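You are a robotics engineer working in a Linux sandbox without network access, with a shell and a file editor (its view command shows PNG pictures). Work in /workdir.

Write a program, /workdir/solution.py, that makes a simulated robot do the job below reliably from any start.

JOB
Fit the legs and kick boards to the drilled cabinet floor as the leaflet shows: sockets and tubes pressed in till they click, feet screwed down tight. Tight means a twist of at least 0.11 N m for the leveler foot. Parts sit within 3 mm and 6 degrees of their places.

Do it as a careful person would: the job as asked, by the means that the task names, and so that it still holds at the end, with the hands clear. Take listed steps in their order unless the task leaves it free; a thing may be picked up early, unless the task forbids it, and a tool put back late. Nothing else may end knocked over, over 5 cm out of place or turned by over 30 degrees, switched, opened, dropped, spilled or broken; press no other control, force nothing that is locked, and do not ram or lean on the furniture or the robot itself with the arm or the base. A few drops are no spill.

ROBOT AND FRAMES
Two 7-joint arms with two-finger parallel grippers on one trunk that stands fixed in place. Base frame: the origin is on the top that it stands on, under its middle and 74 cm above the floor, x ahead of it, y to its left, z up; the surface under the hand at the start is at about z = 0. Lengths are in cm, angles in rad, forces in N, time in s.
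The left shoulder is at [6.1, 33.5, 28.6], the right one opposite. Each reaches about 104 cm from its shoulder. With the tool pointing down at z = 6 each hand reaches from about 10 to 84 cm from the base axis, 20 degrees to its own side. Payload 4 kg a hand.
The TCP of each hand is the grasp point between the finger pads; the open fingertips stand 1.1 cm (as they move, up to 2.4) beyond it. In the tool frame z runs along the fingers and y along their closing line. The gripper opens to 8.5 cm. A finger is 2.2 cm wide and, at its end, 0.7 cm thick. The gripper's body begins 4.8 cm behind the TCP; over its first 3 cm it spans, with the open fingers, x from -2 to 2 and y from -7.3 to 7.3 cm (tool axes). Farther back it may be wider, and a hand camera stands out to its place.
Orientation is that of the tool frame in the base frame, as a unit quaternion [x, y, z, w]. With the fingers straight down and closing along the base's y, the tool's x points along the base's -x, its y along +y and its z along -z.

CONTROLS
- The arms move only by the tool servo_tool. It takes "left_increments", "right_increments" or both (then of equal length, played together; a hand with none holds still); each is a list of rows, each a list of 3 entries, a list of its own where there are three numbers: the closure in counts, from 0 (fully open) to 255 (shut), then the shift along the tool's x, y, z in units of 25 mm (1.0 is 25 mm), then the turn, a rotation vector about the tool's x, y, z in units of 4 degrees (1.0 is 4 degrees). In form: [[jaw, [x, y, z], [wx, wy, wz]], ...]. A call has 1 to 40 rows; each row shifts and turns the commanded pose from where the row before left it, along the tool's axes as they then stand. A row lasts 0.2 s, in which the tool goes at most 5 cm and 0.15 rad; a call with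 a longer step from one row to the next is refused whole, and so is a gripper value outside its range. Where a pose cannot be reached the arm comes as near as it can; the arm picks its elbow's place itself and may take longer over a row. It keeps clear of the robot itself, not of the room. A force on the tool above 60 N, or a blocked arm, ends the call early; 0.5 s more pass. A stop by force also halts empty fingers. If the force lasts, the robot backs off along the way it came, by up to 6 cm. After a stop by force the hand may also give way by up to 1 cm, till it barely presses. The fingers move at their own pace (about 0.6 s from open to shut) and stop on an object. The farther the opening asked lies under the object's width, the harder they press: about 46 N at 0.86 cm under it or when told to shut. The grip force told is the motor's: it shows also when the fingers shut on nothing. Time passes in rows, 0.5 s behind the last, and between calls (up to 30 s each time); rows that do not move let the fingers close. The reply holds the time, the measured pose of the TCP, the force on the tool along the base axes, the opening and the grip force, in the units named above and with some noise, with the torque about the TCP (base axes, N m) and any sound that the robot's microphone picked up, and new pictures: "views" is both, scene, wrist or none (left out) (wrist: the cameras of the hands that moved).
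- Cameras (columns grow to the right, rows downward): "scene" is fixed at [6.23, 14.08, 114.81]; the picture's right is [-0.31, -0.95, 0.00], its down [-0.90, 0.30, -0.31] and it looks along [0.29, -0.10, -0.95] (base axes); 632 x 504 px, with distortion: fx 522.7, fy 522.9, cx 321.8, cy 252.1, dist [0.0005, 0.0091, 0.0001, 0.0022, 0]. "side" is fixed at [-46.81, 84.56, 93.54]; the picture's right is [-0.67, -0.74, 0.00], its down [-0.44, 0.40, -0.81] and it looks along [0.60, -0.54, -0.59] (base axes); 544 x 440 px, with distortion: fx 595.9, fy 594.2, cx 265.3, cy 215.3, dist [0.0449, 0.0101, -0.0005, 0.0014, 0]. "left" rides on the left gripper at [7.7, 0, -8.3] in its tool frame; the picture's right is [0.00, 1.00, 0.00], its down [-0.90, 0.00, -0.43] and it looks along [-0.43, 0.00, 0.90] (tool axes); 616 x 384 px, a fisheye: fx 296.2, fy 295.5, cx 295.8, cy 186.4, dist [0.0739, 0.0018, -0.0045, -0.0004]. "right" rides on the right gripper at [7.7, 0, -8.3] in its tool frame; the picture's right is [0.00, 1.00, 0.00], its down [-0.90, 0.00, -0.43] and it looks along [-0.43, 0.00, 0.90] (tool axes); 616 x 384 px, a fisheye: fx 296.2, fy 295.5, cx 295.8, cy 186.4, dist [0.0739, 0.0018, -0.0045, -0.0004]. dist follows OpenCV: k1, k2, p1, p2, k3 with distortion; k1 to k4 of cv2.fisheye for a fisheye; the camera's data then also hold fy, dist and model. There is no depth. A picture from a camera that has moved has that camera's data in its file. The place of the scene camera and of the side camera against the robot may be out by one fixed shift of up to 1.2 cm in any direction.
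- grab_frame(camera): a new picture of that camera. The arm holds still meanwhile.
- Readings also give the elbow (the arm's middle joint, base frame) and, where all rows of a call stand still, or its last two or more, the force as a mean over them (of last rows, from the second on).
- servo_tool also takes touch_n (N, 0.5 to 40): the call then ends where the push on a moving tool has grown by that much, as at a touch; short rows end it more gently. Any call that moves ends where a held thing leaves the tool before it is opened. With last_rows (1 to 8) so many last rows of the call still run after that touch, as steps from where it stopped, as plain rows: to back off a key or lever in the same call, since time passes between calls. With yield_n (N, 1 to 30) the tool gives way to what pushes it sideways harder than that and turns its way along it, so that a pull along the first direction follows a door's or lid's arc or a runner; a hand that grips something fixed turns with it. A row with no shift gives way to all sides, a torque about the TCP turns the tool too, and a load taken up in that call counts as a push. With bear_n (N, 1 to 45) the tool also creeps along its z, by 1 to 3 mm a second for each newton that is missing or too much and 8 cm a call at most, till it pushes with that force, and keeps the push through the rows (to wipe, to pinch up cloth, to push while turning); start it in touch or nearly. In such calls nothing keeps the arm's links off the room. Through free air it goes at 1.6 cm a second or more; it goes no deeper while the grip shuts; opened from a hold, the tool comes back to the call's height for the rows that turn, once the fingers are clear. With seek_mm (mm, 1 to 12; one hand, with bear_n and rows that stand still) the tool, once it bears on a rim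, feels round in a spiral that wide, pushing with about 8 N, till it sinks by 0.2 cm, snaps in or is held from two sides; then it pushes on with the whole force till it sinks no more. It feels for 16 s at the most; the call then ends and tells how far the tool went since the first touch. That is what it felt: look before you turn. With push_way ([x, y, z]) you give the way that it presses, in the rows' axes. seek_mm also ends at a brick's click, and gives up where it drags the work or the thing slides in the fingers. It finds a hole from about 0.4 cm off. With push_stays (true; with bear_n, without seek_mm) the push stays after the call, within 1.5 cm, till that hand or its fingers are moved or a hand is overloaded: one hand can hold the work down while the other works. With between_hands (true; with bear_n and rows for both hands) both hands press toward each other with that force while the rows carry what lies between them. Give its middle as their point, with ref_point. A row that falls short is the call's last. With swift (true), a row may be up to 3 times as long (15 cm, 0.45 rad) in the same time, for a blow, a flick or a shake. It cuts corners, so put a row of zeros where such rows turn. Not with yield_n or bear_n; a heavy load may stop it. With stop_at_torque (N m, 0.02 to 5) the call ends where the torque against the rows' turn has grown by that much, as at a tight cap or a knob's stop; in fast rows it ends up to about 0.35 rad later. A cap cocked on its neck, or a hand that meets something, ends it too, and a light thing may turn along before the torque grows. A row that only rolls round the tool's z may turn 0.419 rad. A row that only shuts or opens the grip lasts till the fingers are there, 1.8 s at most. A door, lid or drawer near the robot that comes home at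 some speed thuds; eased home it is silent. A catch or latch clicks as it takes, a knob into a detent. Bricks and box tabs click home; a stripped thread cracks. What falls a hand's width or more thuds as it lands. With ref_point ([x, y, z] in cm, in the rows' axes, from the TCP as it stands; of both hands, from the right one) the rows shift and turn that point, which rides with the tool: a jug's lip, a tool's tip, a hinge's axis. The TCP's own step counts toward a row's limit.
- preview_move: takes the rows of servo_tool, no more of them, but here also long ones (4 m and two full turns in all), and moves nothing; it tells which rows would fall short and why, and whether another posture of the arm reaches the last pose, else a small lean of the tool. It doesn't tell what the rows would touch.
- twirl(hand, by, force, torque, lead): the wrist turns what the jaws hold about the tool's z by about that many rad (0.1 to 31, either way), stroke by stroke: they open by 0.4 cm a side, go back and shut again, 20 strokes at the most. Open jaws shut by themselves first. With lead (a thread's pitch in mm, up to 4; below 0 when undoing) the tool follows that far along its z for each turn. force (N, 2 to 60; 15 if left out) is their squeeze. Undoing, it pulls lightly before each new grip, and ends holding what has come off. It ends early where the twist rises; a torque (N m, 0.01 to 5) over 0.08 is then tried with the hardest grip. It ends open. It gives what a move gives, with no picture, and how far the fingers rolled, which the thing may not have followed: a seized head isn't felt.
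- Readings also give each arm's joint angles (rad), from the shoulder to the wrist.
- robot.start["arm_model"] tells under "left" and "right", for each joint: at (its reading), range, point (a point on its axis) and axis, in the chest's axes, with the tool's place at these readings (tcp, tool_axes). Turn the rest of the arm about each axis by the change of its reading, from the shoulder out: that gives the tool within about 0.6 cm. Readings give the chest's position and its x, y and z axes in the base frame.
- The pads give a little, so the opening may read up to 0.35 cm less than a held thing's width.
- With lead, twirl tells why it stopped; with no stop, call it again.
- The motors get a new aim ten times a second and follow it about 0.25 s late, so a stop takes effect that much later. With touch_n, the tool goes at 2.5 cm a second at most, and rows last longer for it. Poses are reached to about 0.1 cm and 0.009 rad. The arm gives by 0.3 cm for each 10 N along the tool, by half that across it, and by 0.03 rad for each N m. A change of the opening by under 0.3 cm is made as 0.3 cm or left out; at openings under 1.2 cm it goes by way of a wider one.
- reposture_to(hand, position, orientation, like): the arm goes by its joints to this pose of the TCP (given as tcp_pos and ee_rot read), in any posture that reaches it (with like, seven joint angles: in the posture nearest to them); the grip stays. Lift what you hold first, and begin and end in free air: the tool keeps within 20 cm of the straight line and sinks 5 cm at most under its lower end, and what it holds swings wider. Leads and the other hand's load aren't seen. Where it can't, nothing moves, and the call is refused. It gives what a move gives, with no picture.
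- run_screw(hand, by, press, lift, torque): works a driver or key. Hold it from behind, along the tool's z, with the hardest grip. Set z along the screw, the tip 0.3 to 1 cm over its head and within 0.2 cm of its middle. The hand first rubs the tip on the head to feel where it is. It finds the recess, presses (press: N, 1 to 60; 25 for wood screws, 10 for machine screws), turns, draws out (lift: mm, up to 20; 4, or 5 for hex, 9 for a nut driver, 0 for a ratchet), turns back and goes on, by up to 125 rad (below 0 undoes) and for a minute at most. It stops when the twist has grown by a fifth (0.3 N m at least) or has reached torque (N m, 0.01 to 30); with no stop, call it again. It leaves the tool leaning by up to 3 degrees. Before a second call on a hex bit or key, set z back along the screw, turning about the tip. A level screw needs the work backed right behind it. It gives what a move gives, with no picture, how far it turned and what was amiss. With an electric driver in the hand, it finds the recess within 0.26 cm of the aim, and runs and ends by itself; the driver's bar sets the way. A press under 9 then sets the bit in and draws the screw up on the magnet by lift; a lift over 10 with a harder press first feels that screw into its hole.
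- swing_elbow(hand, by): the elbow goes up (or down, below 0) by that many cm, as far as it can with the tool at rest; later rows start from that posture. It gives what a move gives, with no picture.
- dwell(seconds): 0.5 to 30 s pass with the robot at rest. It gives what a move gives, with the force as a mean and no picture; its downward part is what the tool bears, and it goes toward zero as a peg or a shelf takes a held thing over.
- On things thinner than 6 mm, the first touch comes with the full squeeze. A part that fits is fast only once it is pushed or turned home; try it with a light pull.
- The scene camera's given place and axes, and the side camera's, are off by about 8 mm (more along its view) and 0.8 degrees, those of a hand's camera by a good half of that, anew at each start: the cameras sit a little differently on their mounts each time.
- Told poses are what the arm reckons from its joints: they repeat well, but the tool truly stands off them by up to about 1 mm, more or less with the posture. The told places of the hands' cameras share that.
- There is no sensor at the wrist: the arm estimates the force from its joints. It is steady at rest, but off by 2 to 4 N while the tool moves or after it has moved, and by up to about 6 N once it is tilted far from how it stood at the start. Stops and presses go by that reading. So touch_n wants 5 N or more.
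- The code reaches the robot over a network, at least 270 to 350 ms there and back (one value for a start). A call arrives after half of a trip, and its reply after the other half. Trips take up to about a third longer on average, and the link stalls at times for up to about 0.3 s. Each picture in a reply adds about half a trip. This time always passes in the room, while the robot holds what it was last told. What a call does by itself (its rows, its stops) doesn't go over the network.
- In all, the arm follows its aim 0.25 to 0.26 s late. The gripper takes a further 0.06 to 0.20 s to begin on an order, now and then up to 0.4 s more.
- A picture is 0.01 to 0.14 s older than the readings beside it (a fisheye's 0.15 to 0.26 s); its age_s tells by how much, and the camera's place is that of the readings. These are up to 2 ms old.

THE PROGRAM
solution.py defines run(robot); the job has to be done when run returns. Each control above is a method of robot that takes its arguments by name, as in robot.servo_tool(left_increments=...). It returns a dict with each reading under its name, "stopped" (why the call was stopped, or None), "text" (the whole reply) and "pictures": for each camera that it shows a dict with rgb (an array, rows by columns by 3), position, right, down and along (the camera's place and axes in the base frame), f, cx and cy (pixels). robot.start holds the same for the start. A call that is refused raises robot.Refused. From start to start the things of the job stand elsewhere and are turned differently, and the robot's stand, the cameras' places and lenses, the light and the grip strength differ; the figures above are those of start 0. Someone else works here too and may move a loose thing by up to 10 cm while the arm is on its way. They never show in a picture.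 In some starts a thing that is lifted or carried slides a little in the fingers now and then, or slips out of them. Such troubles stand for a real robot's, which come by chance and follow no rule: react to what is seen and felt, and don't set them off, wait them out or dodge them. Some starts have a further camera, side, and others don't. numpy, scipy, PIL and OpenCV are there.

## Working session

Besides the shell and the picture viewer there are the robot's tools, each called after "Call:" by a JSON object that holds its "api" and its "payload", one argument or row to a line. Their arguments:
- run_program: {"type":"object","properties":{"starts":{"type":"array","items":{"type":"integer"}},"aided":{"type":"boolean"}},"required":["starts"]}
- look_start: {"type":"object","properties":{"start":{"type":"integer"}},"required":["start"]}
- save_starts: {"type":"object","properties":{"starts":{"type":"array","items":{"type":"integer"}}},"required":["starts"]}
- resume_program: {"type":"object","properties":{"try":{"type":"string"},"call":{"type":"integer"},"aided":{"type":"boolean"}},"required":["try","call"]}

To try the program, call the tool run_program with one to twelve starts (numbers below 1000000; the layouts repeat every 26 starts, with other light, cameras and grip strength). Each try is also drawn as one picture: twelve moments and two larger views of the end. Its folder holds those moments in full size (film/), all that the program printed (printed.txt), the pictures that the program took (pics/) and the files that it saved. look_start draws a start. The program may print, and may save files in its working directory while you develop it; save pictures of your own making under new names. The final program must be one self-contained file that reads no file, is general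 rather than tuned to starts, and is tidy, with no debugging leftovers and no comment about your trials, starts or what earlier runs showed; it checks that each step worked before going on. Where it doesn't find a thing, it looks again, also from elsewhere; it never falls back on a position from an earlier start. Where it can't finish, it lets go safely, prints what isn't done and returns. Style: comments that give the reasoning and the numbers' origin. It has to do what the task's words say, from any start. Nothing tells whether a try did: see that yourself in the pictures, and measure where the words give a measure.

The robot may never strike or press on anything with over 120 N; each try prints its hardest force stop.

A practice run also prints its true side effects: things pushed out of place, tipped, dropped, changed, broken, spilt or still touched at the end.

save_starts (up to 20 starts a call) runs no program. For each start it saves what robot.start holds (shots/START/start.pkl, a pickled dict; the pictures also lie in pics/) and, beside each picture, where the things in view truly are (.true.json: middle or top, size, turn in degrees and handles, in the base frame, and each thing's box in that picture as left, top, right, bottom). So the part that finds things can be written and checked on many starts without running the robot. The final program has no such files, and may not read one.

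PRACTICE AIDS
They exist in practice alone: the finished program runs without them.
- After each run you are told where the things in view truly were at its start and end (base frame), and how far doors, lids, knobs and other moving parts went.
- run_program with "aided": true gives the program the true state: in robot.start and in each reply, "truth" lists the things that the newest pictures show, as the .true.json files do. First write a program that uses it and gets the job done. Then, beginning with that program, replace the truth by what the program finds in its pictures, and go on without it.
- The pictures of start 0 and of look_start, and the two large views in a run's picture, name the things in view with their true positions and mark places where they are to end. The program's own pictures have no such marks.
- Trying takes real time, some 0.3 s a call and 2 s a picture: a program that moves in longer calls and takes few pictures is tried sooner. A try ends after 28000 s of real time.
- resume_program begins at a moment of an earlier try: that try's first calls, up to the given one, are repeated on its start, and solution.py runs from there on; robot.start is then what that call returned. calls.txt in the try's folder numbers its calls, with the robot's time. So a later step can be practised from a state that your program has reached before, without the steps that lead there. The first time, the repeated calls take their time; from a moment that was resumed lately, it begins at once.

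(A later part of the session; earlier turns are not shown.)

```bash
cd /workdir && cat src/p3_*.py
```

```text
# ======================================================================== pictures

# Ranges of warmth, greenness and lightness against the table's, as measured on the things: all that is
# grey, black or white lies 0.5 below the table in warmth, the blue label 1.1.
GREY = ((-0.75, -0.27), (-1, 0.03))
TINTS = {"socket": (*GREY, (-9, 0.0)), "foot": (*GREY, (-1.3, 0.15)), "tube": (*GREY, (-0.65, 0.8)),
         "connector": (*GREY, (-0.1, 9)), "floor": ((-9, -0.27), (-1, 0.03), (0.1, 9)),
         "label": ((-9, -0.75), (-1, 1), (-0.8, 9)), "leaflet": ((-9, -0.22), (-1, 1), (-0.5, 9)),
         "racks": ((-0.25, 9), (0.025, 1), (0.05, 9)), "table": ((-0.2, 9), (-1, 1), (-9, 9)),
         "clip": (*GREY, (-9, 0.2)),
         **{board: ((-9, -0.25), (0.05, 1), (-9, 9)) for board in BOARDS}}

CELL = 0.5
CELLS = np.stack(np.meshgrid(np.arange(-30, 90, CELL), np.arange(-90, 90, CELL), indexing="ij"), -1)


class View:
    """A hand camera's picture, with the robot as it stood then."""

    def __init__(self, picture, arm, arms):
        self.arm, self.rgb = arm, picture["rgb"].astype(np.float32)
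        self.told = shift(picture["position"])
        self.told[:3, :3] = Rotation.from_matrix(
            np.transpose([picture["right"], picture["down"], picture["along"]])).as_matrix()
        self.focal = np.array([picture["f"], picture["fy"]])
        self.centre, self.bend = np.array([picture["cx"], picture["cy"]]), np.array(picture["dist"])
        # How far off the robot is in each pixel; the own finger pads are drawn exactly.
        self.depth = np.full(self.rgb.shape[:2], 999, np.float32)
        self.depth[-28:] = 0                     # the palm
        y, tip = arm.width / 2, tip_reach(arm.width)
        self.pads = [box(-1.2, 1.2, s * (y - 0.08), s * (y + 0.85), tip - 4.2, tip + 0.1).moved(arm.tool)
                     for s in (-1, 1)]
        for other in arms:
            middles, radii = other.balls()
            for middle, radius in zip(middles, radii):
                if other is not arm or radius > 0.5:
                    self.paint_ball(middle, radius + (0.15 if radius < 3 else 0.5))
        for solid in POST + COLUMNS["left"] + COLUMNS["right"]:
            for piece in solid.pieces():
                self.paint(self.depth, piece.grown(0.3))
        # Colours are logarithms of ratios, which shadows hardly change, and are taken against the
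        # table's: that is the commonest warm colour in the middle of the bench.
        red, green, blue = np.moveaxis(np.log(cv2.GaussianBlur(self.rgb, (0, 0), 0.8) + 8), 2, 0)
        colours = np.dstack([red - blue, green - (red + blue) / 2, (red + green + blue) / 3])
        pixels = self.pixels(np.dstack([CELLS, 0 * CELLS[..., 0]])[length(CELLS - [30, 0]) < 45])[None, ::3]
        bench = self.sample(colours, pixels)[0][self.sample(self.depth, pixels)[0] == 999]
        bench = bench[bench[:, 0] > 0.2]
        colours -= np.median(bench, 0) if len(bench) > 20 else (0.5, 0, 4.5)
        self.warm, self.green, light = np.moveaxis(colours, 2, 0)
        bare = (self.warm > -0.15).astype(np.float32)
        self.light = light - cv2.blur(light * bare, (91, 91)) / (cv2.blur(bare, (91, 91)) + 0.1)
        self.tints = {}

    @property
    def pose(self):
        return self.told @ self.arm.mount

    def pixels(self, points):
        """Where points show, by OpenCV's fisheye model."""
        local = (points - place(self.pose)) @ self.pose[:3, :3]
        out = np.maximum(np.hypot(local[..., 0], local[..., 1]), 1e-9)
        angle = np.minimum(np.arctan2(out, local[..., 2]), 1.5)
        bent = angle * np.polyval([*self.bend[::-1], 1], angle ** 2)
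        return local[..., :2] * (bent / out)[..., None] * self.focal + self.centre

    def sample(self, image, pixels, outside=0.0):
        """The image's values at pixels (n x m x 2)."""
        return cv2.remap(image, pixels.astype(np.float32), None, cv2.INTER_LINEAR,
                         borderValue=(outside,) * 4)

    def tint(self, kind):
        """How well each pixel has the kind's colour, from 0 to 1."""
        if kind not in self.tints:
            ranges = zip((self.warm, self.green, self.light), TINTS[kind], (0.15, 0.04, 0.3))
            self.tints[kind] = np.prod([np.clip(0.5 + np.minimum(image - low, high - image) / soft, 0, 1)
                                        for image, (low, high), soft in ranges], 0)
        return self.tints[kind]

    def unlike(self, floor):
        """A mask without the pixels that show the bare cabinet floor, which is as colourless as the parts."""
        depth = np.full_like(self.depth, 999)
        for piece in floor.body().grown(0.15).pieces():
            self.paint(depth, piece)
        there = (depth < 999) & (self.depth == 999)
        return ~there | (np.abs(self.light - np.median(self.light[there])) > 0.2) if there.any() else ~there

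    def paint_outline(self, depth, points, distance):
        pixels = self.pixels(points)
        if ((points - place(self.pose)) @ self.pose[:3, 2]).min() > 0:
            layer = np.full_like(depth, 999)
            cv2.fillConvexPoly(layer, cv2.convexHull(np.round(pixels).astype(np.int32)), float(distance))
            np.minimum(depth, layer, out=depth)

    def paint(self, depth, solid):
        """Enter a solid in a map of depths, at the distance of its middle."""
        self.paint_outline(depth, solid.corners(), length(place(solid.pose) - place(self.pose)))

    def paint_ball(self, middle, radius):
        ray = middle - place(self.pose)
        distance = length(ray)
        if distance > 1.1 * radius:
            across = unit(np.cross(ray, self.pose[:3, 0] + 0.01))
            around = np.arange(12)[:, None] * math.pi / 6
            ring = np.cos(around) * across + np.sin(around) * np.cross(unit(ray), across)
            self.paint_outline(self.depth, middle + ring * radius / math.sqrt(1 - (radius / distance) ** 2),
                               distance - radius)

    def shows(self, points, solids):
        """Which points are in the picture and hidden neither by the robot nor by the solids."""
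        eye, pixels = place(self.pose), self.pixels(points)
        seen = self.sample(self.depth, np.round(pixels)[None])[0] > length(points - eye)
        seen &= (pixels > 2).all(1) & (pixels < np.array(self.depth.shape[::-1]) - 3).all(1)
        middle = points.mean(0)
        spread, ray = length(points - middle).max(), middle - eye
        for solid in solids + self.pads:
            offset = place(solid.pose) - eye
            aside = offset - np.clip(offset @ ray / (ray @ ray), 0, 1) * ray
            if seen.any() and length(aside) < spread + length(solid.half):
                seen &= ~solid.hides(eye, points)
        return seen


# ---------------------------------------------------------------- coarse search by colour

def evidence(kind, views, known, heights):
    """For each height a map over the table: the share of the views that show the kind's colour there."""
    total, weight = np.zeros((2, len(heights), *CELLS.shape[:2]), np.float32)
    for view in views:
        depth, tint = view.depth.copy(), view.tint(kind)
        for solid in view.pads + [piece for thing in known if thing.kind not in ("floor", "racks")
                                  for solid in thing.solids() for piece in solid.pieces()]:
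            view.paint(depth, solid)
        for floor in [thing for thing in known if thing.kind == "floor"]:
            tint = tint * view.unlike(floor)
        for i, z in enumerate(heights):
            points = np.dstack([CELLS, np.full(CELLS.shape[:2], z)])
            pixels, distance = view.pixels(points), length(points - place(view.pose))
            # Near views count more; what is known is neither a find nor the bare table.
            sharp = (view.sample(depth, np.round(pixels)) > distance + 3) * (45 / distance) ** 3
            total[i] += sharp * view.sample(tint, pixels)
            weight[i] += sharp
    return total / (weight + 0.1)


def guesses(kind, rest, yaws, views, known, count, where=True):
    """The likeliest poses of a kind in one way of resting: its colour inside, none just around it."""
    thing = Thing(kind, rest)
    solids, top = thing.solids(), thing.body().corners()[:, 2].max()
    reach = int((max(length(solid.corners()[:, :2]).max() for solid in solids) + 2) / CELL)
    if kind == "leaflet":            # by its stand
        heights = [0.1]
    elif top < 5:
        heights = [max(top - 1, top / 2)]
    else:                            # the connector's sides mirror the table
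        heights = [top - 0.3] if kind == "connector" else [0.3 * top, 0.8 * top]
    maps = evidence(kind, views, known, heights)
    steps = np.arange(-reach, reach + 1) * CELL
    best, best_yaw = np.full((2, *CELLS.shape[:2]), -9.0)
    for yaw in yaws:
        score = 0
        for z, chart in zip(heights, maps):
            points = carry(turn(Z, -yaw), np.stack(np.meshgrid(steps, steps, z, indexing="ij"), -1).reshape(-1, 3))
            distance = np.min([solid.distance(points) for solid in solids], 0).reshape(len(steps), -1)
            inside, around = distance < 0, (distance > 0.8) & (distance < 2)
            score = score + cv2.filter2D(chart, -1, inside / inside.sum() - 0.6 * around / around.sum())
        best_yaw[score > best] = yaw
        best = np.maximum(best, score)
    poses, best = [], np.where(where, best, -9)
    for _ in range(count):
        cell = np.unravel_index(best.argmax(), best.shape)
        if best[cell] < 0.2 * len(heights):
            break
        poses.append(flat(*CELLS[cell], best_yaw[cell]) @ rest)
        best[length(CELLS - CELLS[cell]) < max(3, 0.4 * reach * CELL)] = -9
    return poses


# ---------------------------------------------------------------- exact poses from edges

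# Circles that show as edges besides those of the solids.
MARKS = {"floor": [cylinder(0.72, FLOOR_TOP, FLOOR_TOP, x, y) for x, y in HOLES],
         "socket": [cylinder(1.5, 4.2, 4.2)],
         **{kind: [cylinder(1.5, top, top, x, CLIP_OUT) for x in along] for kind, (along, _, top) in CLIPS.items()}}


@functools.cache
def creases(kind):
    """Points on a kind's fixed edges, and the edges' directions."""
    points, ways = [], []
    for solid in SHAPES[kind] + MARKS.get(kind, []):
        if solid.round:
            around = np.arange(24) * math.pi / 12
            ring = np.c_[np.cos(around), np.sin(around), 0 * around]
            for z in {-solid.half[2], solid.half[2]}:
                points.append(carry(solid.pose, ring * solid.half[0] + z * Z))
                ways.append(np.cross(Z, ring) @ solid.pose[:3, :3].T)
            continue
        for axis, a, b in itertools.product(range(3), (-1, 1), (-1, 1)):
            # The connector's long sides mirror the table and are faint; its ends tell more.
            count = min(round(4 * math.sqrt(solid.half[axis])), 3 if kind == "connector" else 99)
            along = (np.arange(count) + 0.5) / count * 2 - 1
            local = np.roll(np.c_[along, a + 0 * along, b + 0 * along], axis, 1)
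            points.append(carry(solid.pose, local * solid.half))
            ways.append(np.tile(solid.pose[:3, axis], (count, 1)))
    points, ways = np.vstack(points), np.vstack(ways)
    if kind == "connector":         # where two of its solids join flush there is no edge
        first = np.roll(ways, 1, 1)
        filled = sum(np.min([solid.distance(points + 0.03 * (a * first + b * np.cross(ways, first)))
                             for solid in SHAPES[kind]], 0) < 0 for a in (-1, 1) for b in (-1, 1))
        return points[filled % 2 == 1], ways[filled % 2 == 1]
    there = (points[:, 1] < CLIP_OUT + 0.9) | (kind not in BOARDS)      # the clips are open behind
    return points[there], ways[there]


def outline(thing, eye):
    """The creases of a thing, and the lines where its cylinders turn away from the eye."""
    points, ways = creases(thing.kind)
    points, ways = [carry(thing.pose, points)], [ways @ thing.pose[:3, :3].T]
    for solid in thing.solids():
        x, y, _ = carry(inv(solid.pose), [eye])[0]
        radius, count = solid.half[0], int(solid.half[2] * 3)
        if solid.round and count and math.hypot(x, y) > radius:
            for sign in (-1, 1):
                angle = math.atan2(y, x) + sign * math.acos(radius / math.hypot(x, y))
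                along = ((np.arange(count) + 0.5) / count * 2 - 1) * solid.half[2]
                points.append(carry(solid.pose, along[:, None] * Z + radius * turn(Z, angle)[:3, 0]))
                ways.append(np.tile(solid.pose[:3, 2], (count, 1)))
    return np.vstack(points), np.vstack(ways)


Edges = collections.namedtuple("Edges", "points pull miss strength")


def edges(thing, view, solids, reach):
    """Look for the thing's edges up to `reach` pixels from where they should show.

    Gives the points, the pixels that each moves across its edge per cm of shift (pull), the pixels
    by which the edge was found off (miss), and how clear it is, from 0 to 1.
    """
    points, ways = outline(thing, place(view.pose))
    seen = view.shows(points, solids + [solid.grown(-0.04) for solid in thing.solids()])
    points, ways = points[seen], ways[seen]
    if not len(points):
        return Edges(points, points, np.zeros(0), np.zeros(0))
    pixels = view.pixels(points)
    slope = (view.pixels(points[:, None] + 0.01 * np.eye(3)) - pixels[:, None]) / 0.01
    along = unit(np.einsum("ni,nij->nj", ways, slope))
    across = along[:, ::-1] * [-1, 1]
    steps = np.arange(-2 * reach - 4, 2 * reach + 5) / 2
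    line = pixels[:, None] + steps[:, None] * across[:, None]
    colours = np.mean([view.sample(view.rgb, line + k * along[:, None]) for k in (-1, 0, 1)], 0)
    step = length(colours[:, 3:] - colours[:, :-3])
    contrast = step / ((colours[:, 3:] + colours[:, :-3]).mean(2) / 2 + 25)
    steps = (steps[3:] + steps[:-3])[1:-1] / 2
    before, here, after = step[:, :-2], step[:, 1:-1], step[:, 2:]
    clear = np.clip(contrast[:, 1:-1] / 0.2 - 0.25, 0, 1) * ((here >= before) & (here > after))
    rows = np.arange(len(points))
    best = ((clear + 0.5 * contrast[:, 1:-1] * (clear > 0)) * np.exp(-(steps / reach) ** 2)).argmax(1)
    before, here, after = before[rows, best], here[rows, best], after[rows, best]
    miss = steps[best] + np.clip(0.25 * (after - before) / np.maximum(2 * here - before - after, 1e-6), -0.5, 0.5)
    return Edges(points, np.einsum("nij,nj->ni", slope, across), miss, clear[rows, best])


def levers(found, frame):
    """Pixels of miss per unit of shift and of turn along the axes of a frame."""
    return np.c_[found.pull @ frame[:3, :3], np.cross(found.points - place(frame), found.pull) @ frame[:3, :3]]


def fit(thing, views, solids, spread, frame=None, reach=6, mounts=(), riders=()):
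    """Move a thing onto its edges in the views; its riders go along, and their edges count too.

    `spread` is how far it may be off in shift and turn along the frame's axes (the base's, about its
    middle, if none is given). The camera mounts of the arms given are fitted with it. Gives the share
    of its edges that then show where they should.
    """
    frame = shift(thing.middle()) if frame is None else frame
    group = {member: member.pose for member in (thing, *riders)}
    starts = [arm.mount for arm in mounts]
    spread = np.concatenate([spread] + [[0.6] * 3 + [0.012] * 3] * len(mounts)) + 1e-6
    change = np.zeros(len(spread))

    def cover(member):
        return solids + [solid for other in group if other is not member for solid in other.solids()]

    for reach in [max(2, round(reach * share)) for share in (1, 1, 0.7, 0.5, 0.35, 0.2, 0.2)]:
        rows, misses, weights = [], [], []
        for view, member in itertools.product(views, group):
            found = edges(member, view, cover(member), reach)
            rows.append(np.hstack([levers(found, frame)]
                                  + [-levers(found, view.pose) * (arm is view.arm) for arm in mounts]))
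            misses.append(found.miss)
            weights.append(found.strength)
        rows, misses, weights = np.vstack(rows), np.concatenate(misses), np.concatenate(weights)
        step = np.zeros(len(spread))
        for _ in range(4):          # least squares in which far edges lose their say
            weighed = rows.T * weights / (1 + ((misses - rows @ step) / (0.3 * reach)) ** 2) ** 2
            step = np.linalg.solve(weighed @ rows + np.diag(spread ** -2.0), weighed @ misses - change / spread ** 2)
        change += step
        for member, start in group.items():
            member.pose = frame @ twist(change[:6]) @ inv(frame) @ start
        for i, arm in enumerate(mounts):
            arm.mount = starts[i] @ twist(change[6 * i + 6:6 * i + 12])
    return support([edges(member, view, cover(member), 3) for view, member in itertools.product(views, group)])


def support(found):
    """The share of edges that show within about a pixel and 0.05 cm of their places."""
    return (sum((f.strength * np.exp(-(f.miss / (0.9 + 0.05 * length(f.pull))) ** 2)).sum() for f in found)
            / (sum(len(f.miss) for f in found) + 5))


# ---------------------------------------------------------------- finding things

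# Scores: a part in its true pose gets 0.4 to 0.85 (the shiny connector from 0.3), one in a wrong pose
# up to 0.5, and a stain, hole or shadow mostly under 0.25.
LIKELY, SURE = 0.25, 0.55


def best_views(thing, views, solids, count=6):
    """The views that show most of a thing from nearest by."""
    points = thing.points()
    worth = [view.shows(points, solids).mean() / length(thing.middle() - place(view.pose)) ** 2 for view in views]
    return [views[i] for i in np.argsort(worth)[::-1][:count] if worth[i] > 0]


def shade(points, views, solids, image):
    """The mean of image(view) at the points, in all views that show them."""
    values = [view.sample(image(view), view.pixels(points)[None])[0][view.shows(points, solids)] for view in views]
    return np.concatenate(values).sum() / max(1, sum(map(len, values)))


def colouring(thing, views, solids):
    """How well the thing has its kind's colour, from 0 to 1."""
    body = thing.body()
    points = carry(body.pose, list(itertools.product((-0.55, 0, 0.55), repeat=3)) * body.half)
    if thing.kind == "connector":    # only its upper face does not mirror the table
        points[:, 2] = body.corners()[:, 2].max()
    match = shade(points, views, solids, lambda view: view.tint(thing.kind))
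    if thing.kind in BOARDS:         # the grey stems of its clips tell which way it faces
        stems = np.array([place(stem.pose @ shift([x, y, stem.half[2]]))
                          for stem in thing.solids()[1:3] for x in (-0.3, 0.3) for y in (0, 0.5)])
        match *= 0.5 + 0.5 * shade(stems, views, solids + [body], lambda view: view.tint("clip"))
    return match


def settle(kind, poses, views, solids, reach=6, lean=None):
    """The best fit of a kind from several first poses at about one place, as a thing with a score."""
    things = [Thing(kind, pose) for pose in poses]
    views = best_views(things[0], views, solids)
    # Sockets and feet wobble on their narrow ends by up to 6 degrees.
    lean = lean or {"socket": 0.06, "foot": 0.06, "tube": 0.015}.get(kind, 0)
    for thing in things if views else ():
        match = fit(thing, views, solids, [1, 1, 0.05 + lean * (1 + 8 * lean), lean, lean, 0.3], reach=reach)
        thing.score = match * colouring(thing, views, solids) * (thing.lowest() > -0.5)
    return max(things, key=lambda thing: thing.score)


def variants(thing, fallen):
    """Poses at a thing's place that look much alike in a coarse search."""
    kind = thing.kind
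    if kind in ("socket", "foot"):
        ground = shift([*thing.middle()[:2], thing.lowest() * (thing.lowest() > 0.6)])
        return [pose for tilt in RESTS[kind][:None if fallen else 2]
                for pose in spun(ground @ resting(kind, tilt), kind, 6 if tilt % 180 else 1)]
    if kind == "connector":          # turned about the middle of its outline
        angles = np.arange(0, 360, 30 if thing.tilt() < 45 else 90) * DEG
        return list(thing.pose @ shift([0.4, 0.4, 0]) @ turn(Z, angles) @ shift([-0.4, -0.4, 0]))
    return spun(thing.pose, kind, 2 if kind in BOARDS else 1)


def resolve(thing, views, solids, fallen, reach=6):
    """The best of a first fit and its variants; one that has fallen may also lean on something."""
    if thing.score < SURE:
        variant = settle(thing.kind, variants(thing, fallen), views, solids, reach)
        thing = variant if variant.score > thing.score + 0.03 else thing
    if thing.score < SURE and fallen and len(views) > 1:
        leaning = settle(thing.kind, [thing.pose], views, solids, 10, 0.25)
        thing = leaning if leaning.score > thing.score + 0.1 else thing
    return thing


def overlap(a, b):
    points = a.points() + 0.35 * (a.middle() - a.points())
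    return min(solid.distance(points).min() for solid in b.solids()) < -0.1


def hiding(things):
    """Solids that hide what lies behind the things, but not the edges of what touches them."""
    return [solid.grown(-min(0.1, solid.half.min() / 2)) for solid in solids_of(things)]


def candidates(kind, views, known, where, count, fallen):
    """First fits of a kind wherever its colour shows: on the table, or on the racks or the cabinet floor."""
    solids, supports = hiding(known), solids_of(thing for thing in known if thing.kind in ("floor", "racks"))
    # Sockets and feet look much the same in all their rests. Only tubes lie on their sides unless they fell.
    for tilt in RESTS[kind][:None if kind == "tube" or fallen and kind not in ROUND else 1]:
        yaws = np.arange(0, 180 if kind not in BOARDS or tilt >= 0 else 360, 5 if kind in BOARDS else 10 if tilt else 180)
        for pose in guesses(kind, resting(kind, tilt), yaws * DEG, views, known, count, where):
            under = Thing(kind, pose).points() * [1, 1, 0] + Z
            tops = [2 * solid.half[2] for solid in supports if solid.distance(under).min() < -0.3]
            poses = [pose] + [shift(max(tops) * Z) @ pose] * bool(tops and fallen)
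            yield settle(kind, poses, views, solids, 6 if kind in ROUND else 10)


def search(kinds, views, known, where, fallen, hints=(), doubt=lambda thing: 0):
    """The best new things for a list of kinds (one each), of which none stands in another.

    Hints are things that may be there, and doubt(thing) is taken off a score in choosing among finds.
    """
    solids, found = hiding(known), []
    for kind in sorted(set(kinds)):
        firsts = [settle(kind, [hint.pose], views, solids) for hint in hints if hint.kind == kind]
        firsts += candidates(kind, views, known, where, 2 * kinds.count(kind) + 6, fallen)
        firsts.sort(key=lambda thing: doubt(thing) - thing.score)
        found += [resolve(thing, views, solids, fallen) for thing in firsts[:kinds.count(kind) + 5] if thing.score > 0.08]
    chosen, wanted = [], list(kinds)
    for thing in sorted(found, key=lambda thing: doubt(thing) - thing.score):
        others = chosen + [other for other in known if other.kind in SEATS and other.seat is None]
        if thing.kind in wanted and thing.score > LIKELY and not any(overlap(thing, other) for other in others):
            chosen.append(thing)
            wanted.remove(thing.kind)
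    if chosen and wanted:            # what stands close beside a find shows better once that is known
        chosen += search(wanted, views, known + chosen, where, fallen, hints, doubt)
    return chosen
```

```bash
cd /workdir && cat dev.py devlib.py lg.sh ctx.sh dev/ed.py
```

```text
# development harness: logs every call, keeps checkpoints and picture states
import sys; sys.path.insert(0,'/workdir')
import core, pickle, traceback, re, time
from core import *
np.set_printoptions(precision=2,suppress=True,linewidth=200)
KIND={'drilled cabinet floor':'floor','long kick board':'long board','short kick board':'short board','corner connector':'connector','leveler socket':'socket','leveler tube':'tube','leveler foot':'foot'}
LOG=open('log.txt','w'); S=dict(n=0,t=0,truth=[],job=None,looks=[],depth=0)
def log(*a): print('  '*S['depth']+' '.join(str(x) for x in a),file=LOG,flush=True)
def rv(p): return Rotation.from_matrix(p[:3,:3]).as_rotvec()/DEG
class Proxy:
    def __init__(s,r): s.r=r; s.start=r.start; s.Refused=r.Refused
    def __getattr__(s,name):
        def f(**k):
            try: r=getattr(s.r,name)(**k)
            except s.Refused as e: log('REFUSED',name,e); raise
            S['n']+=1; S['t']=r.get('t',S['t']); S['last']=(name,k,r)
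            if re.search('slip|slid|left the|drop|thud',r.get('text','')): log('TEXT',name,[l[:200] for l in r['text'].split('\n') if re.search('slip|slid|left the|drop|thud',l)])
            if name=='twirl': log('TWIRL',r.get('fingers rolled'),k['torque'],[l for l in r['text'].split('\n') if re.match('fingers|strokes|stopped|heard',l)],[(t['centre'],t['yaw'],t['tilt']) for t in r.get('truth',[]) if t['name']=='leveler foot' and t['centre'][2]>9])
            if 'truth' in r and r['truth']: S['truth']=r['truth']
            return r
        return f
def vs(t):
    c=t.middle()
    if t.kind in BOARDS: c=place(t.pose@shift([0,2.35,4.5]))
    if t.kind=='connector': c=place(t.pose@shift([.4,.4,4.5]))
    T=[u for u in S['truth'] if KIND.get(u['name'])==t.kind]
    s='%s %s tilt %.1f sc %.2f'%(t.kind,c,math.acos(np.clip(t.pose[2,2],-1,1))/DEG,t.score)
    if T:
        u=min(T,key=lambda u:length(c-u['centre'])); s+=' ERR %s ttilt %s'%(c-u['centre'],u.get('tilt'))
        if t.kind not in ROUND: s+=' dyaw %.1f'%((heading(t.pose)/DEG-u['yaw']+180)%360-180)
    return s
def wrap(cls,name,before=None,after=None,quiet=False):
    if not hasattr(cls,name): return
    f=getattr(cls,name)
    def g(self,*a,**k):
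        x=before(self,*a,**k) if before else None
        if not quiet: log('>',name,*[getattr(v,'side',getattr(v,'kind',v if isinstance(v,(str,int,float)) else '')) for v in a]); S['depth']+=1
        try:
            r=f(self,*a,**k)
            if after: after(self,r,x,*a,**k)
            return r
        except Setback as e:
            if not getattr(e,'seen',0): log('!! SETBACK',e); e.seen=1
            raise
        finally:
            if not quiet: S['depth']-=1
    setattr(cls,name,g)
def called(arm,r,x,control,aim,**k):
    rows=k.get(arm.side+'_increments',[]); d=inv(arm.tool)@aim
    o={a:b for a,b in k.items() if a not in(arm.side+'_increments','hand','position','orientation','like','push_way')}
    extra=[l for l in S['last'][2]['text'].split('\n') if re.search('heard|slip|reach|felt|went|sank|stopp|twist|left the',l) and 'increments' not in l]
    log('#%d %.0fs %s %s%s %s'%(S['n'],S['t'],arm.side[0].upper(),control[:5],len(rows) or '',o or ''),'at',place(arm.tool),'off',place(aim)-place(arm.tool),'F',np.array(S['last'][2][arm.side+'_contact_force']).round(1),'w',arm.width,'q',arm.q.round(1) if control[0]=='r' or control=='twirl' else '',(arm.stopped or '').replace('the force on the tool changed by as much as was asked','TOUCH')[:90],' | '.join(extra)[:300])
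wrap(Arm,'call',after=called,quiet=True)
def looked(job,v,x,arm):
    log('#%d look %d'%(S['n'],len(S['looks'])),arm.side)
    cv2.imwrite('look%03d.png'%len(S['looks']),v.rgb[...,::-1].astype(np.uint8))
    S['looks'].append(dict(n=S['n'],side=arm.side,picture={k:w for k,w in S['last'][2]['pictures'][arm.side].items() if k!='rgb'},truth=S['truth'],state=state(job)))
    pickle.dump(S['looks'][-1],open('look%03d.pkl'%(len(S['looks'])-1),'wb'))
def state(job):
    r=job.robot; job.robot=None
    for a in job.arms: a.robot=None
    b=pickle.dumps(job); job.robot=r
    for a in job.arms: a.robot=r
    return b
def restore(b,robot=None):
    job=pickle.loads(b); job.robot=robot
    for a in job.arms: a.robot=robot
    for p in job.things():
        for k,v in vars(Thing('tube',None)).items():
            if not hasattr(p,k): setattr(p,k,v if k!='home' else p.seat is not None)
    for p in job.parts:
        if p.seat is not None: p.seat=min(SEATS[p.kind],key=lambda s:length(place(s)-place(p.seat)))
    return job
wrap(Job,'look',after=looked,quiet=True)
def checkpoint(job,*a):
    open('state%04d.pkl'%S['n'],'wb').write(state(job)); log('== checkpoint',S['n'],*a,'t',S['t'],'cpu %.0f'%time.process_time())
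wrap(Job,'step',before=checkpoint)
wrap(Job,'survey',after=lambda j,r,x:[log(vs(t)) for t in j.things()])
wrap(Job,'choose',after=lambda j,p,x,*a:log('plan',p.arm.side,'cost %.1f grip %.1f'%(p.cost,p.grip.cost),p.part.middle(),'->',p.goal.middle(),'seat' if p.goal.seat is not None else 'STAGE','z',p.pick.tool[:3,2],p.put.tool[:3,2],'open',p.pick.opening,p.put.opening))
wrap(Job,'refit_part',after=lambda j,r,x,p,*a:log('part',vs(p),'moved',p.middle()-x),before=lambda j,p,*a:p.middle(),quiet=True)
wrap(Job,'refit_load',after=lambda j,r,x,a,*b:log('load',vs(a.load),'change',place(a.hold@inv(x)),rv(a.hold@inv(x)).round(1)),before=lambda j,a,*b:a.hold,quiet=True)
wrap(Job,'follow_floor',after=lambda j,r,x,*b:log('floor',r,vs(j.floor),'change',place(j.floor.pose)-place(x),rv(j.floor.pose@inv(x))),before=lambda j,*b:j.floor.pose,quiet=True)
wrap(Job,'read_ends',after=lambda j,r,x,t,v:abs(t.bore-x)>1e-6 and log('ends %.2f -> %.2f'%(x,t.bore),t.middle(),t.pose[:3,2]),before=lambda j,t,v:t.bore,quiet=True)
wrap(Job,'review',after=lambda j,r,x,*a:[log(vs(t)) for t in j.things() if t.seat is None and t.kind in SEATS])
wrap(Job,'target',after=lambda j,r,x,k,seat,v:log('target',place(inv(j.floor.pose)@r),*[vs(b) for b in j.fitted() if b.kind in BOARDS]) if k=='connector' else 0,quiet=True)
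wrap(Job,'over_seat',after=lambda j,r,x,p,*a:log('over',r if r is None else '%.2f'%r,vs(p)),quiet=True)
for n in ('put_away','press','inspect','carry_on','fetch','insert','set_down','screw','recover','find_again','finish','verify'): wrap(Job,n)
def main(robot,resume=None,then=None):
    p=Proxy(robot)
    try:
        if resume:
            folder,n=resume; S['n']=n
            job=restore(open('/workdir/runs/%s/state%04d.pkl'%(folder,n),'rb').read(),p)
            (then or Job.assemble)(job)
        else:
            job=Job(p); (then or Job.run)(job)
    except Exception:
        log(traceback.format_exc()); print(traceback.format_exc()[-600:])
    print('t',S['t'],'calls',S['n'],'cpu %.0f'%time.process_time())
# development only: fake robot start + logging wrapper
import pickle, numpy as np
class FakeRobot:
    class Refused(Exception): pass
    def __init__(s,i): s.start=pickle.load(open(f'/workdir/shots/{i}/start.pkl','rb'))
import glob, math
import core
from core import *
KIND={'drilled cabinet floor':'floor','long kick board':'long board','short kick board':'short board','corner connector':'connector','leveler socket':'socket','leveler tube':'tube','leveler foot':'foot'}
def true_thing(t):
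    k=KIND[t['name']]; c=np.array(t['centre']); yaw=t['yaw']*DEG
    if k=='floor': p=flat(c[0],c[1],yaw)
    elif k in BOARDS: p=flat(c[0],c[1],yaw,c[2]-4.5)@shift([0,-2.35,0])
    elif k=='connector': p=flat(c[0],c[1],yaw,c[2]-4.5)@shift([-.4,-.4,0])
    elif k=='tube' and t['tilt']>60: p=flat(c[0],c[1],yaw,c[2])@turn(Y,math.pi/2)@shift([0,0,-4.55])
    else: p=shift(c-[0,0,height(k)/2])
    th=Thing(k,p); th.true=t; return th
class Stub:
    class Refused(Exception): pass
def surveys(): return sorted(glob.glob('/workdir/runs/*/survey.pkl'),key=lambda f:int(f.split('start')[1].split('/')[0]))
def load_survey(f):
    if isinstance(f,int): f=glob.glob(f'/workdir/runs/*_start{f}/survey.pkl')[0]
    D=pickle.load(open(f,'rb')); r=Stub(); r.start=D['start']
    arms={s:Arm(r,s) for s in ('left','right')}; views=[]
    for d in D['data']:
        for s,a in arms.items(): a.q,a.tool,a.width=d['q'][s],d['tool'][s],d['width'][s]
        v=View(d['picture'],arms[d['side']],arms.values()); v.tag=d['tag']; views.append(v)
    tr=[]
    for t in D['truth']:
        if t['name'] in KIND and not any(u.true['name']==t['name'] and length(np.subtract(u.true['centre'],t['centre']))<1 for u in tr): tr.append(true_thing(t))
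    return arms,views,tr
def grid(ims,cols,out='/workdir/v/a.png',sc=1):
    ims=[cv2.resize(np.clip(i,0,255).astype(np.uint8),None,fx=sc,fy=sc,interpolation=cv2.INTER_AREA if sc<1 else cv2.INTER_CUBIC) for i in ims]
    ims=[np.dstack([i]*3) if i.ndim==2 else i for i in ims]
    H=max(i.shape[0] for i in ims);W=max(i.shape[1] for i in ims)
    ims=[cv2.copyMakeBorder(i,0,H-i.shape[0],0,W-i.shape[1],0) for i in ims]
    while len(ims)%cols: ims.append(ims[0]*0)
    cv2.imwrite(out,np.vstack([np.hstack(ims[i:i+cols]) for i in range(0,len(ims),cols)])[...,::-1])
def draw(view,things,solids=(),zoom=None,size=60,sc=4,reach=2):
    """picture (crop round zoom point) with model edges in green and found edges in red"""
    im=view.rgb
    if zoom is not None:
        c=view.pixels(np.asarray(zoom,float)); x0,y0=int(c[0])-size,int(c[1])-size
        im=cv2.warpAffine(im,np.float32([[sc,0,-(x0-.5)*sc-.5],[0,sc,-(y0-.5)*sc-.5]]),(2*size*sc,2*size*sc),flags=cv2.INTER_CUBIC)
    else: x0=y0=0; im=cv2.resize(im,None,fx=sc,fy=sc,interpolation=cv2.INTER_CUBIC)
    im=np.ascontiguousarray(255*(np.clip(im,0,255)/255)**0.7).astype(np.uint8)
    for t in things:
        f=edges(t,view,list(solids),reach)
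        for p,m,s in zip(view.pixels(f.points),f.miss,f.strength):
            u=(p-[x0,y0]+.5)*sc-.5
            cv2.circle(im,(int(round(u[0])),int(round(u[1]))),1,(0,255,0) if s>.3 and abs(m)<.8 else (255,255,0) if s>.3 else (255,0,0),-1)
    return im
def calibrated(f):
    arms,views,tr=load_survey(f)
    T=[t for t in tr if t.kind=='floor'][0]; fl=Thing('floor',T.pose)
    for r in (14,5): fit(fl,views,[],[2,2,0,0,0,.1],reach=r,mounts=list(arms.values()))
    return arms,views,tr,fl
np.set_printoptions(precision=2,suppress=True,linewidth=170)
def load_look(run,i):
    """-> job (state just before the fit), view, truth"""
    import os
    d=glob.glob(f'/workdir/runs/{run}*')[0] if not os.path.isdir(f'/workdir/runs/{run}') else f'/workdir/runs/{run}'
    L=pickle.load(open(f'{d}/look{i:03d}.pkl','rb')); job=pickle.loads(L['state'])
    for p in job.things():
        for k,v in vars(Thing('tube',None)).items():
            if not hasattr(p,k): setattr(p,k,v if k!='home' else p.seat is not None)
    for p in job.parts:
        if p.seat is not None: p.seat=min(SEATS[p.kind],key=lambda s:length(place(s)-place(p.seat)))
    pic=dict(L['picture'],rgb=cv2.imread(f'{d}/look{i:03d}.png')[...,::-1])
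    arm=[a for a in job.arms if a.side==L['side']][0]
    return job,View(pic,arm,job.arms),L['truth']
def nearest(job,xy,kind=None): return min([p for p in job.parts if kind in (None,p.kind)],key=lambda p:length(p.middle()[:2]-xy))
#!/bin/sh
# lg.sh run from-pattern [n]: compact log
sed -n "/$2/,\$p" runs/$1/log.txt | sed -e 's/the force on the tool changed by as much as was asked.*/TOUCH/' -e 's/  */ /g' -e 's/\[ /[/g' -e 's/ \]/]/g' | head -${3:-100} | cut -c1-${4:-230}
#!/bin/sh
# ctx.sh RUN PATTERN before after [nth] [cols]
n=$(grep -n -- "$2" runs/$1/log.txt | sed -n "${5:-1}p" | cut -d: -f1)
sed -n "$((n-$3)),$((n+$4))p" runs/$1/log.txt | sed -e 's/stopped in row \([0-9]*\) ([a-z]* hand): TOUCH.*/TOUCH r\1/' -e 's/  */ /g' -e 's/\[ /[/g' -e 's/ \]/]/g' -e "s/'touch_n'/t/" -e 's/ q $//' | cut -c1-${6:-190}
def sub(f,a,b,n=1):
    f='/workdir/src/'+f if '/' not in f else f
    import glob
    f=glob.glob(f+'*')[0]
    s=open(f).read(); assert s.count(a)>=1,(f,a); open(f,'w').write(s.replace(a,b) if n==0 else s.replace(a,b,n))
def span(f,a,b,new):
    import glob
    f=glob.glob('/workdir/src/'+f+'*')[0]
    s=open(f).read(); i=s.index(a); j=s.index(b,i) if b else len(s); open(f,'w').write(s[:i]+new+s[j:])
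```

```bash
cd /workdir && ./ctx.sh 016_start1 "bear_n" 4 3 1 170; echo; ./ctx.sh 016_start1 "bear_n" 4 3 6 170; echo; cat /tmp/c.py; python3 /tmp/c.py 016_start1 016_start3 016_start6 016_start18 016_start21
```

```text
 load socket [44.52 16.04 5.92] tilt 0.2 sc 0.70 ERR [0.02 0.04 0.02] ttilt 1 change [-0.04 0.03 0.02] [-0. -0. -0.]
 #48 152s R servo2 at [44.41 16.13 6.45] off [0.02 -0.02 0.02] F [0.1 -0.3 -0.4] w 3.72
 #49 155s R servo10 {t: 6} at [44.44 16.1 4.98] off [-0.01 0.01 -0.01] F [0. 0.4 -0.6] w 3.72
 #50 157s R servo2 {t: 8} at [44.44 16.14 4.95] off [-0.01 -0.03 -0.58] F [-0.2 -0.3 1.1] w 3.72 q TOUCH r2
 #51 159s R servo5 {'bear_n': 35} at [44.43 16.18 4.69] off [0.01 -0.04 0.26] F [-9.2 -10.7 32.5] w 3.72 q heard: snap
 #52 160s R servo1 at [44.42 16.15 4.68] off [0.01 0.03 0.01] F [-0.4 0.1 -0.1] w 5.08
 #53 162s R servo4 at [44.41 16.11 9.52] off [0.02 0.07 2.17] F [0.8 0.1 -1.4] w 5.08
 #54 163s R servo2 at [44.5 16.22 11.74] off [-0.07 -0.04 -0.05] F [-0.5 0.4 -1.9] w 5.08

 load tube [43.29 -2.86 11.17] tilt 0.4 sc 0.63 ERR [-0.11 0.14 -0.03] ttilt 1 change [0.16 0.04 0.04] [-0.3 -0. 0.2]
 #149 352s R servo1 at [42.56 -1.97 12.13] off [0.03 0. 0.01] F [-1.7 1.3 0.8] w 2.79
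 #150 355s R servo10 {t: 6} at [42.6 -1.99 10.55] off [-0.01 0.02 0.09] F [-1.5 0.2 0.9] w 2.79
 #151 357s R servo5 {t: 8} at [42.57 -1.9 9.31] off [0.02 -0.07 -0.57] F [-1.8 0.9 1.4] w 2.79 q TOUCH r5
 #152 359s R servo5 {'bear_n': 35} at [42.49 -1.86 9.16] off [0.08 -0.04 0.15] F [-9.1 -3.2 35.6] w 2.79 q heard: snap
 #153 361s R servo1 at [42.54 -1.88 9.15] off [-0.05 0.02 0.01] F [-2.7 0.5 -0.9] w 4.24
 #154 362s R servo4 at [42.62 -2.02 14.37] off [-0.13 0.16 1.79] F [-1.7 1.2 -1.7] w 4.24
 #155 364s R servo1 at [42.5 -1.83 16.15] off [-0.01 -0.03 0.01] F [-2. -0.6 -1.3] w 4.24

import pickle,glob,sys
for r in sys.argv[1:]:
    out=[]
    for f in sorted(glob.glob(f'/workdir/runs/{r}/look*.pkl')):
        L=pickle.load(open(f,'rb')); T={t['name']:t for t in L['truth']}
        c,fl=T.get('corner connector'),T.get('drilled cabinet floor')
        if c and fl and 6<c['centre'][2]<14:
            d=lambda n,o=0: int((T[n]['yaw']-fl['yaw']+o+180)%360-180) if n in T else '?'
            s=f"{int(fl['yaw'])}:{d('corner connector')}({d('long kick board')},{d('short kick board',90)})"
            if not out or out[-1][1]!=s: out.append((L['n'],s))
    print(r,' '.join(f'#{n} {s}' for n,s in out))
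016_start1 #269 -93:-5(0,0) #295 -93:3(1,0) #305 -92:3(0,0) #323 -92:2(0,0) #333 -92:3(0,0) #354 -92:2(0,0) #364 -93:3(1,1)
016_start3 #306 -84:-5(0,0) #324 -84:1(1,0) #334 -84:0(0,0) #362 -85:1(0,0) #383 -85:0(0,0) #393 -86:1(0,0)
016_start6 #288 -97:9(0,0) #317 -97:8(0,-1) #338 -98:7(0,0) #395 -98:6(0,0) #406 -100:6(0,-1)
016_start18 #320 0:-6(0,1) #356 -3:-6(0,1) #387 -5:-6(0,0) #415 -6:-5(1,1)
016_start21 #278 -99:6(0,0) #470 -100:7(0,0) #500 -100:6(0,0)
```

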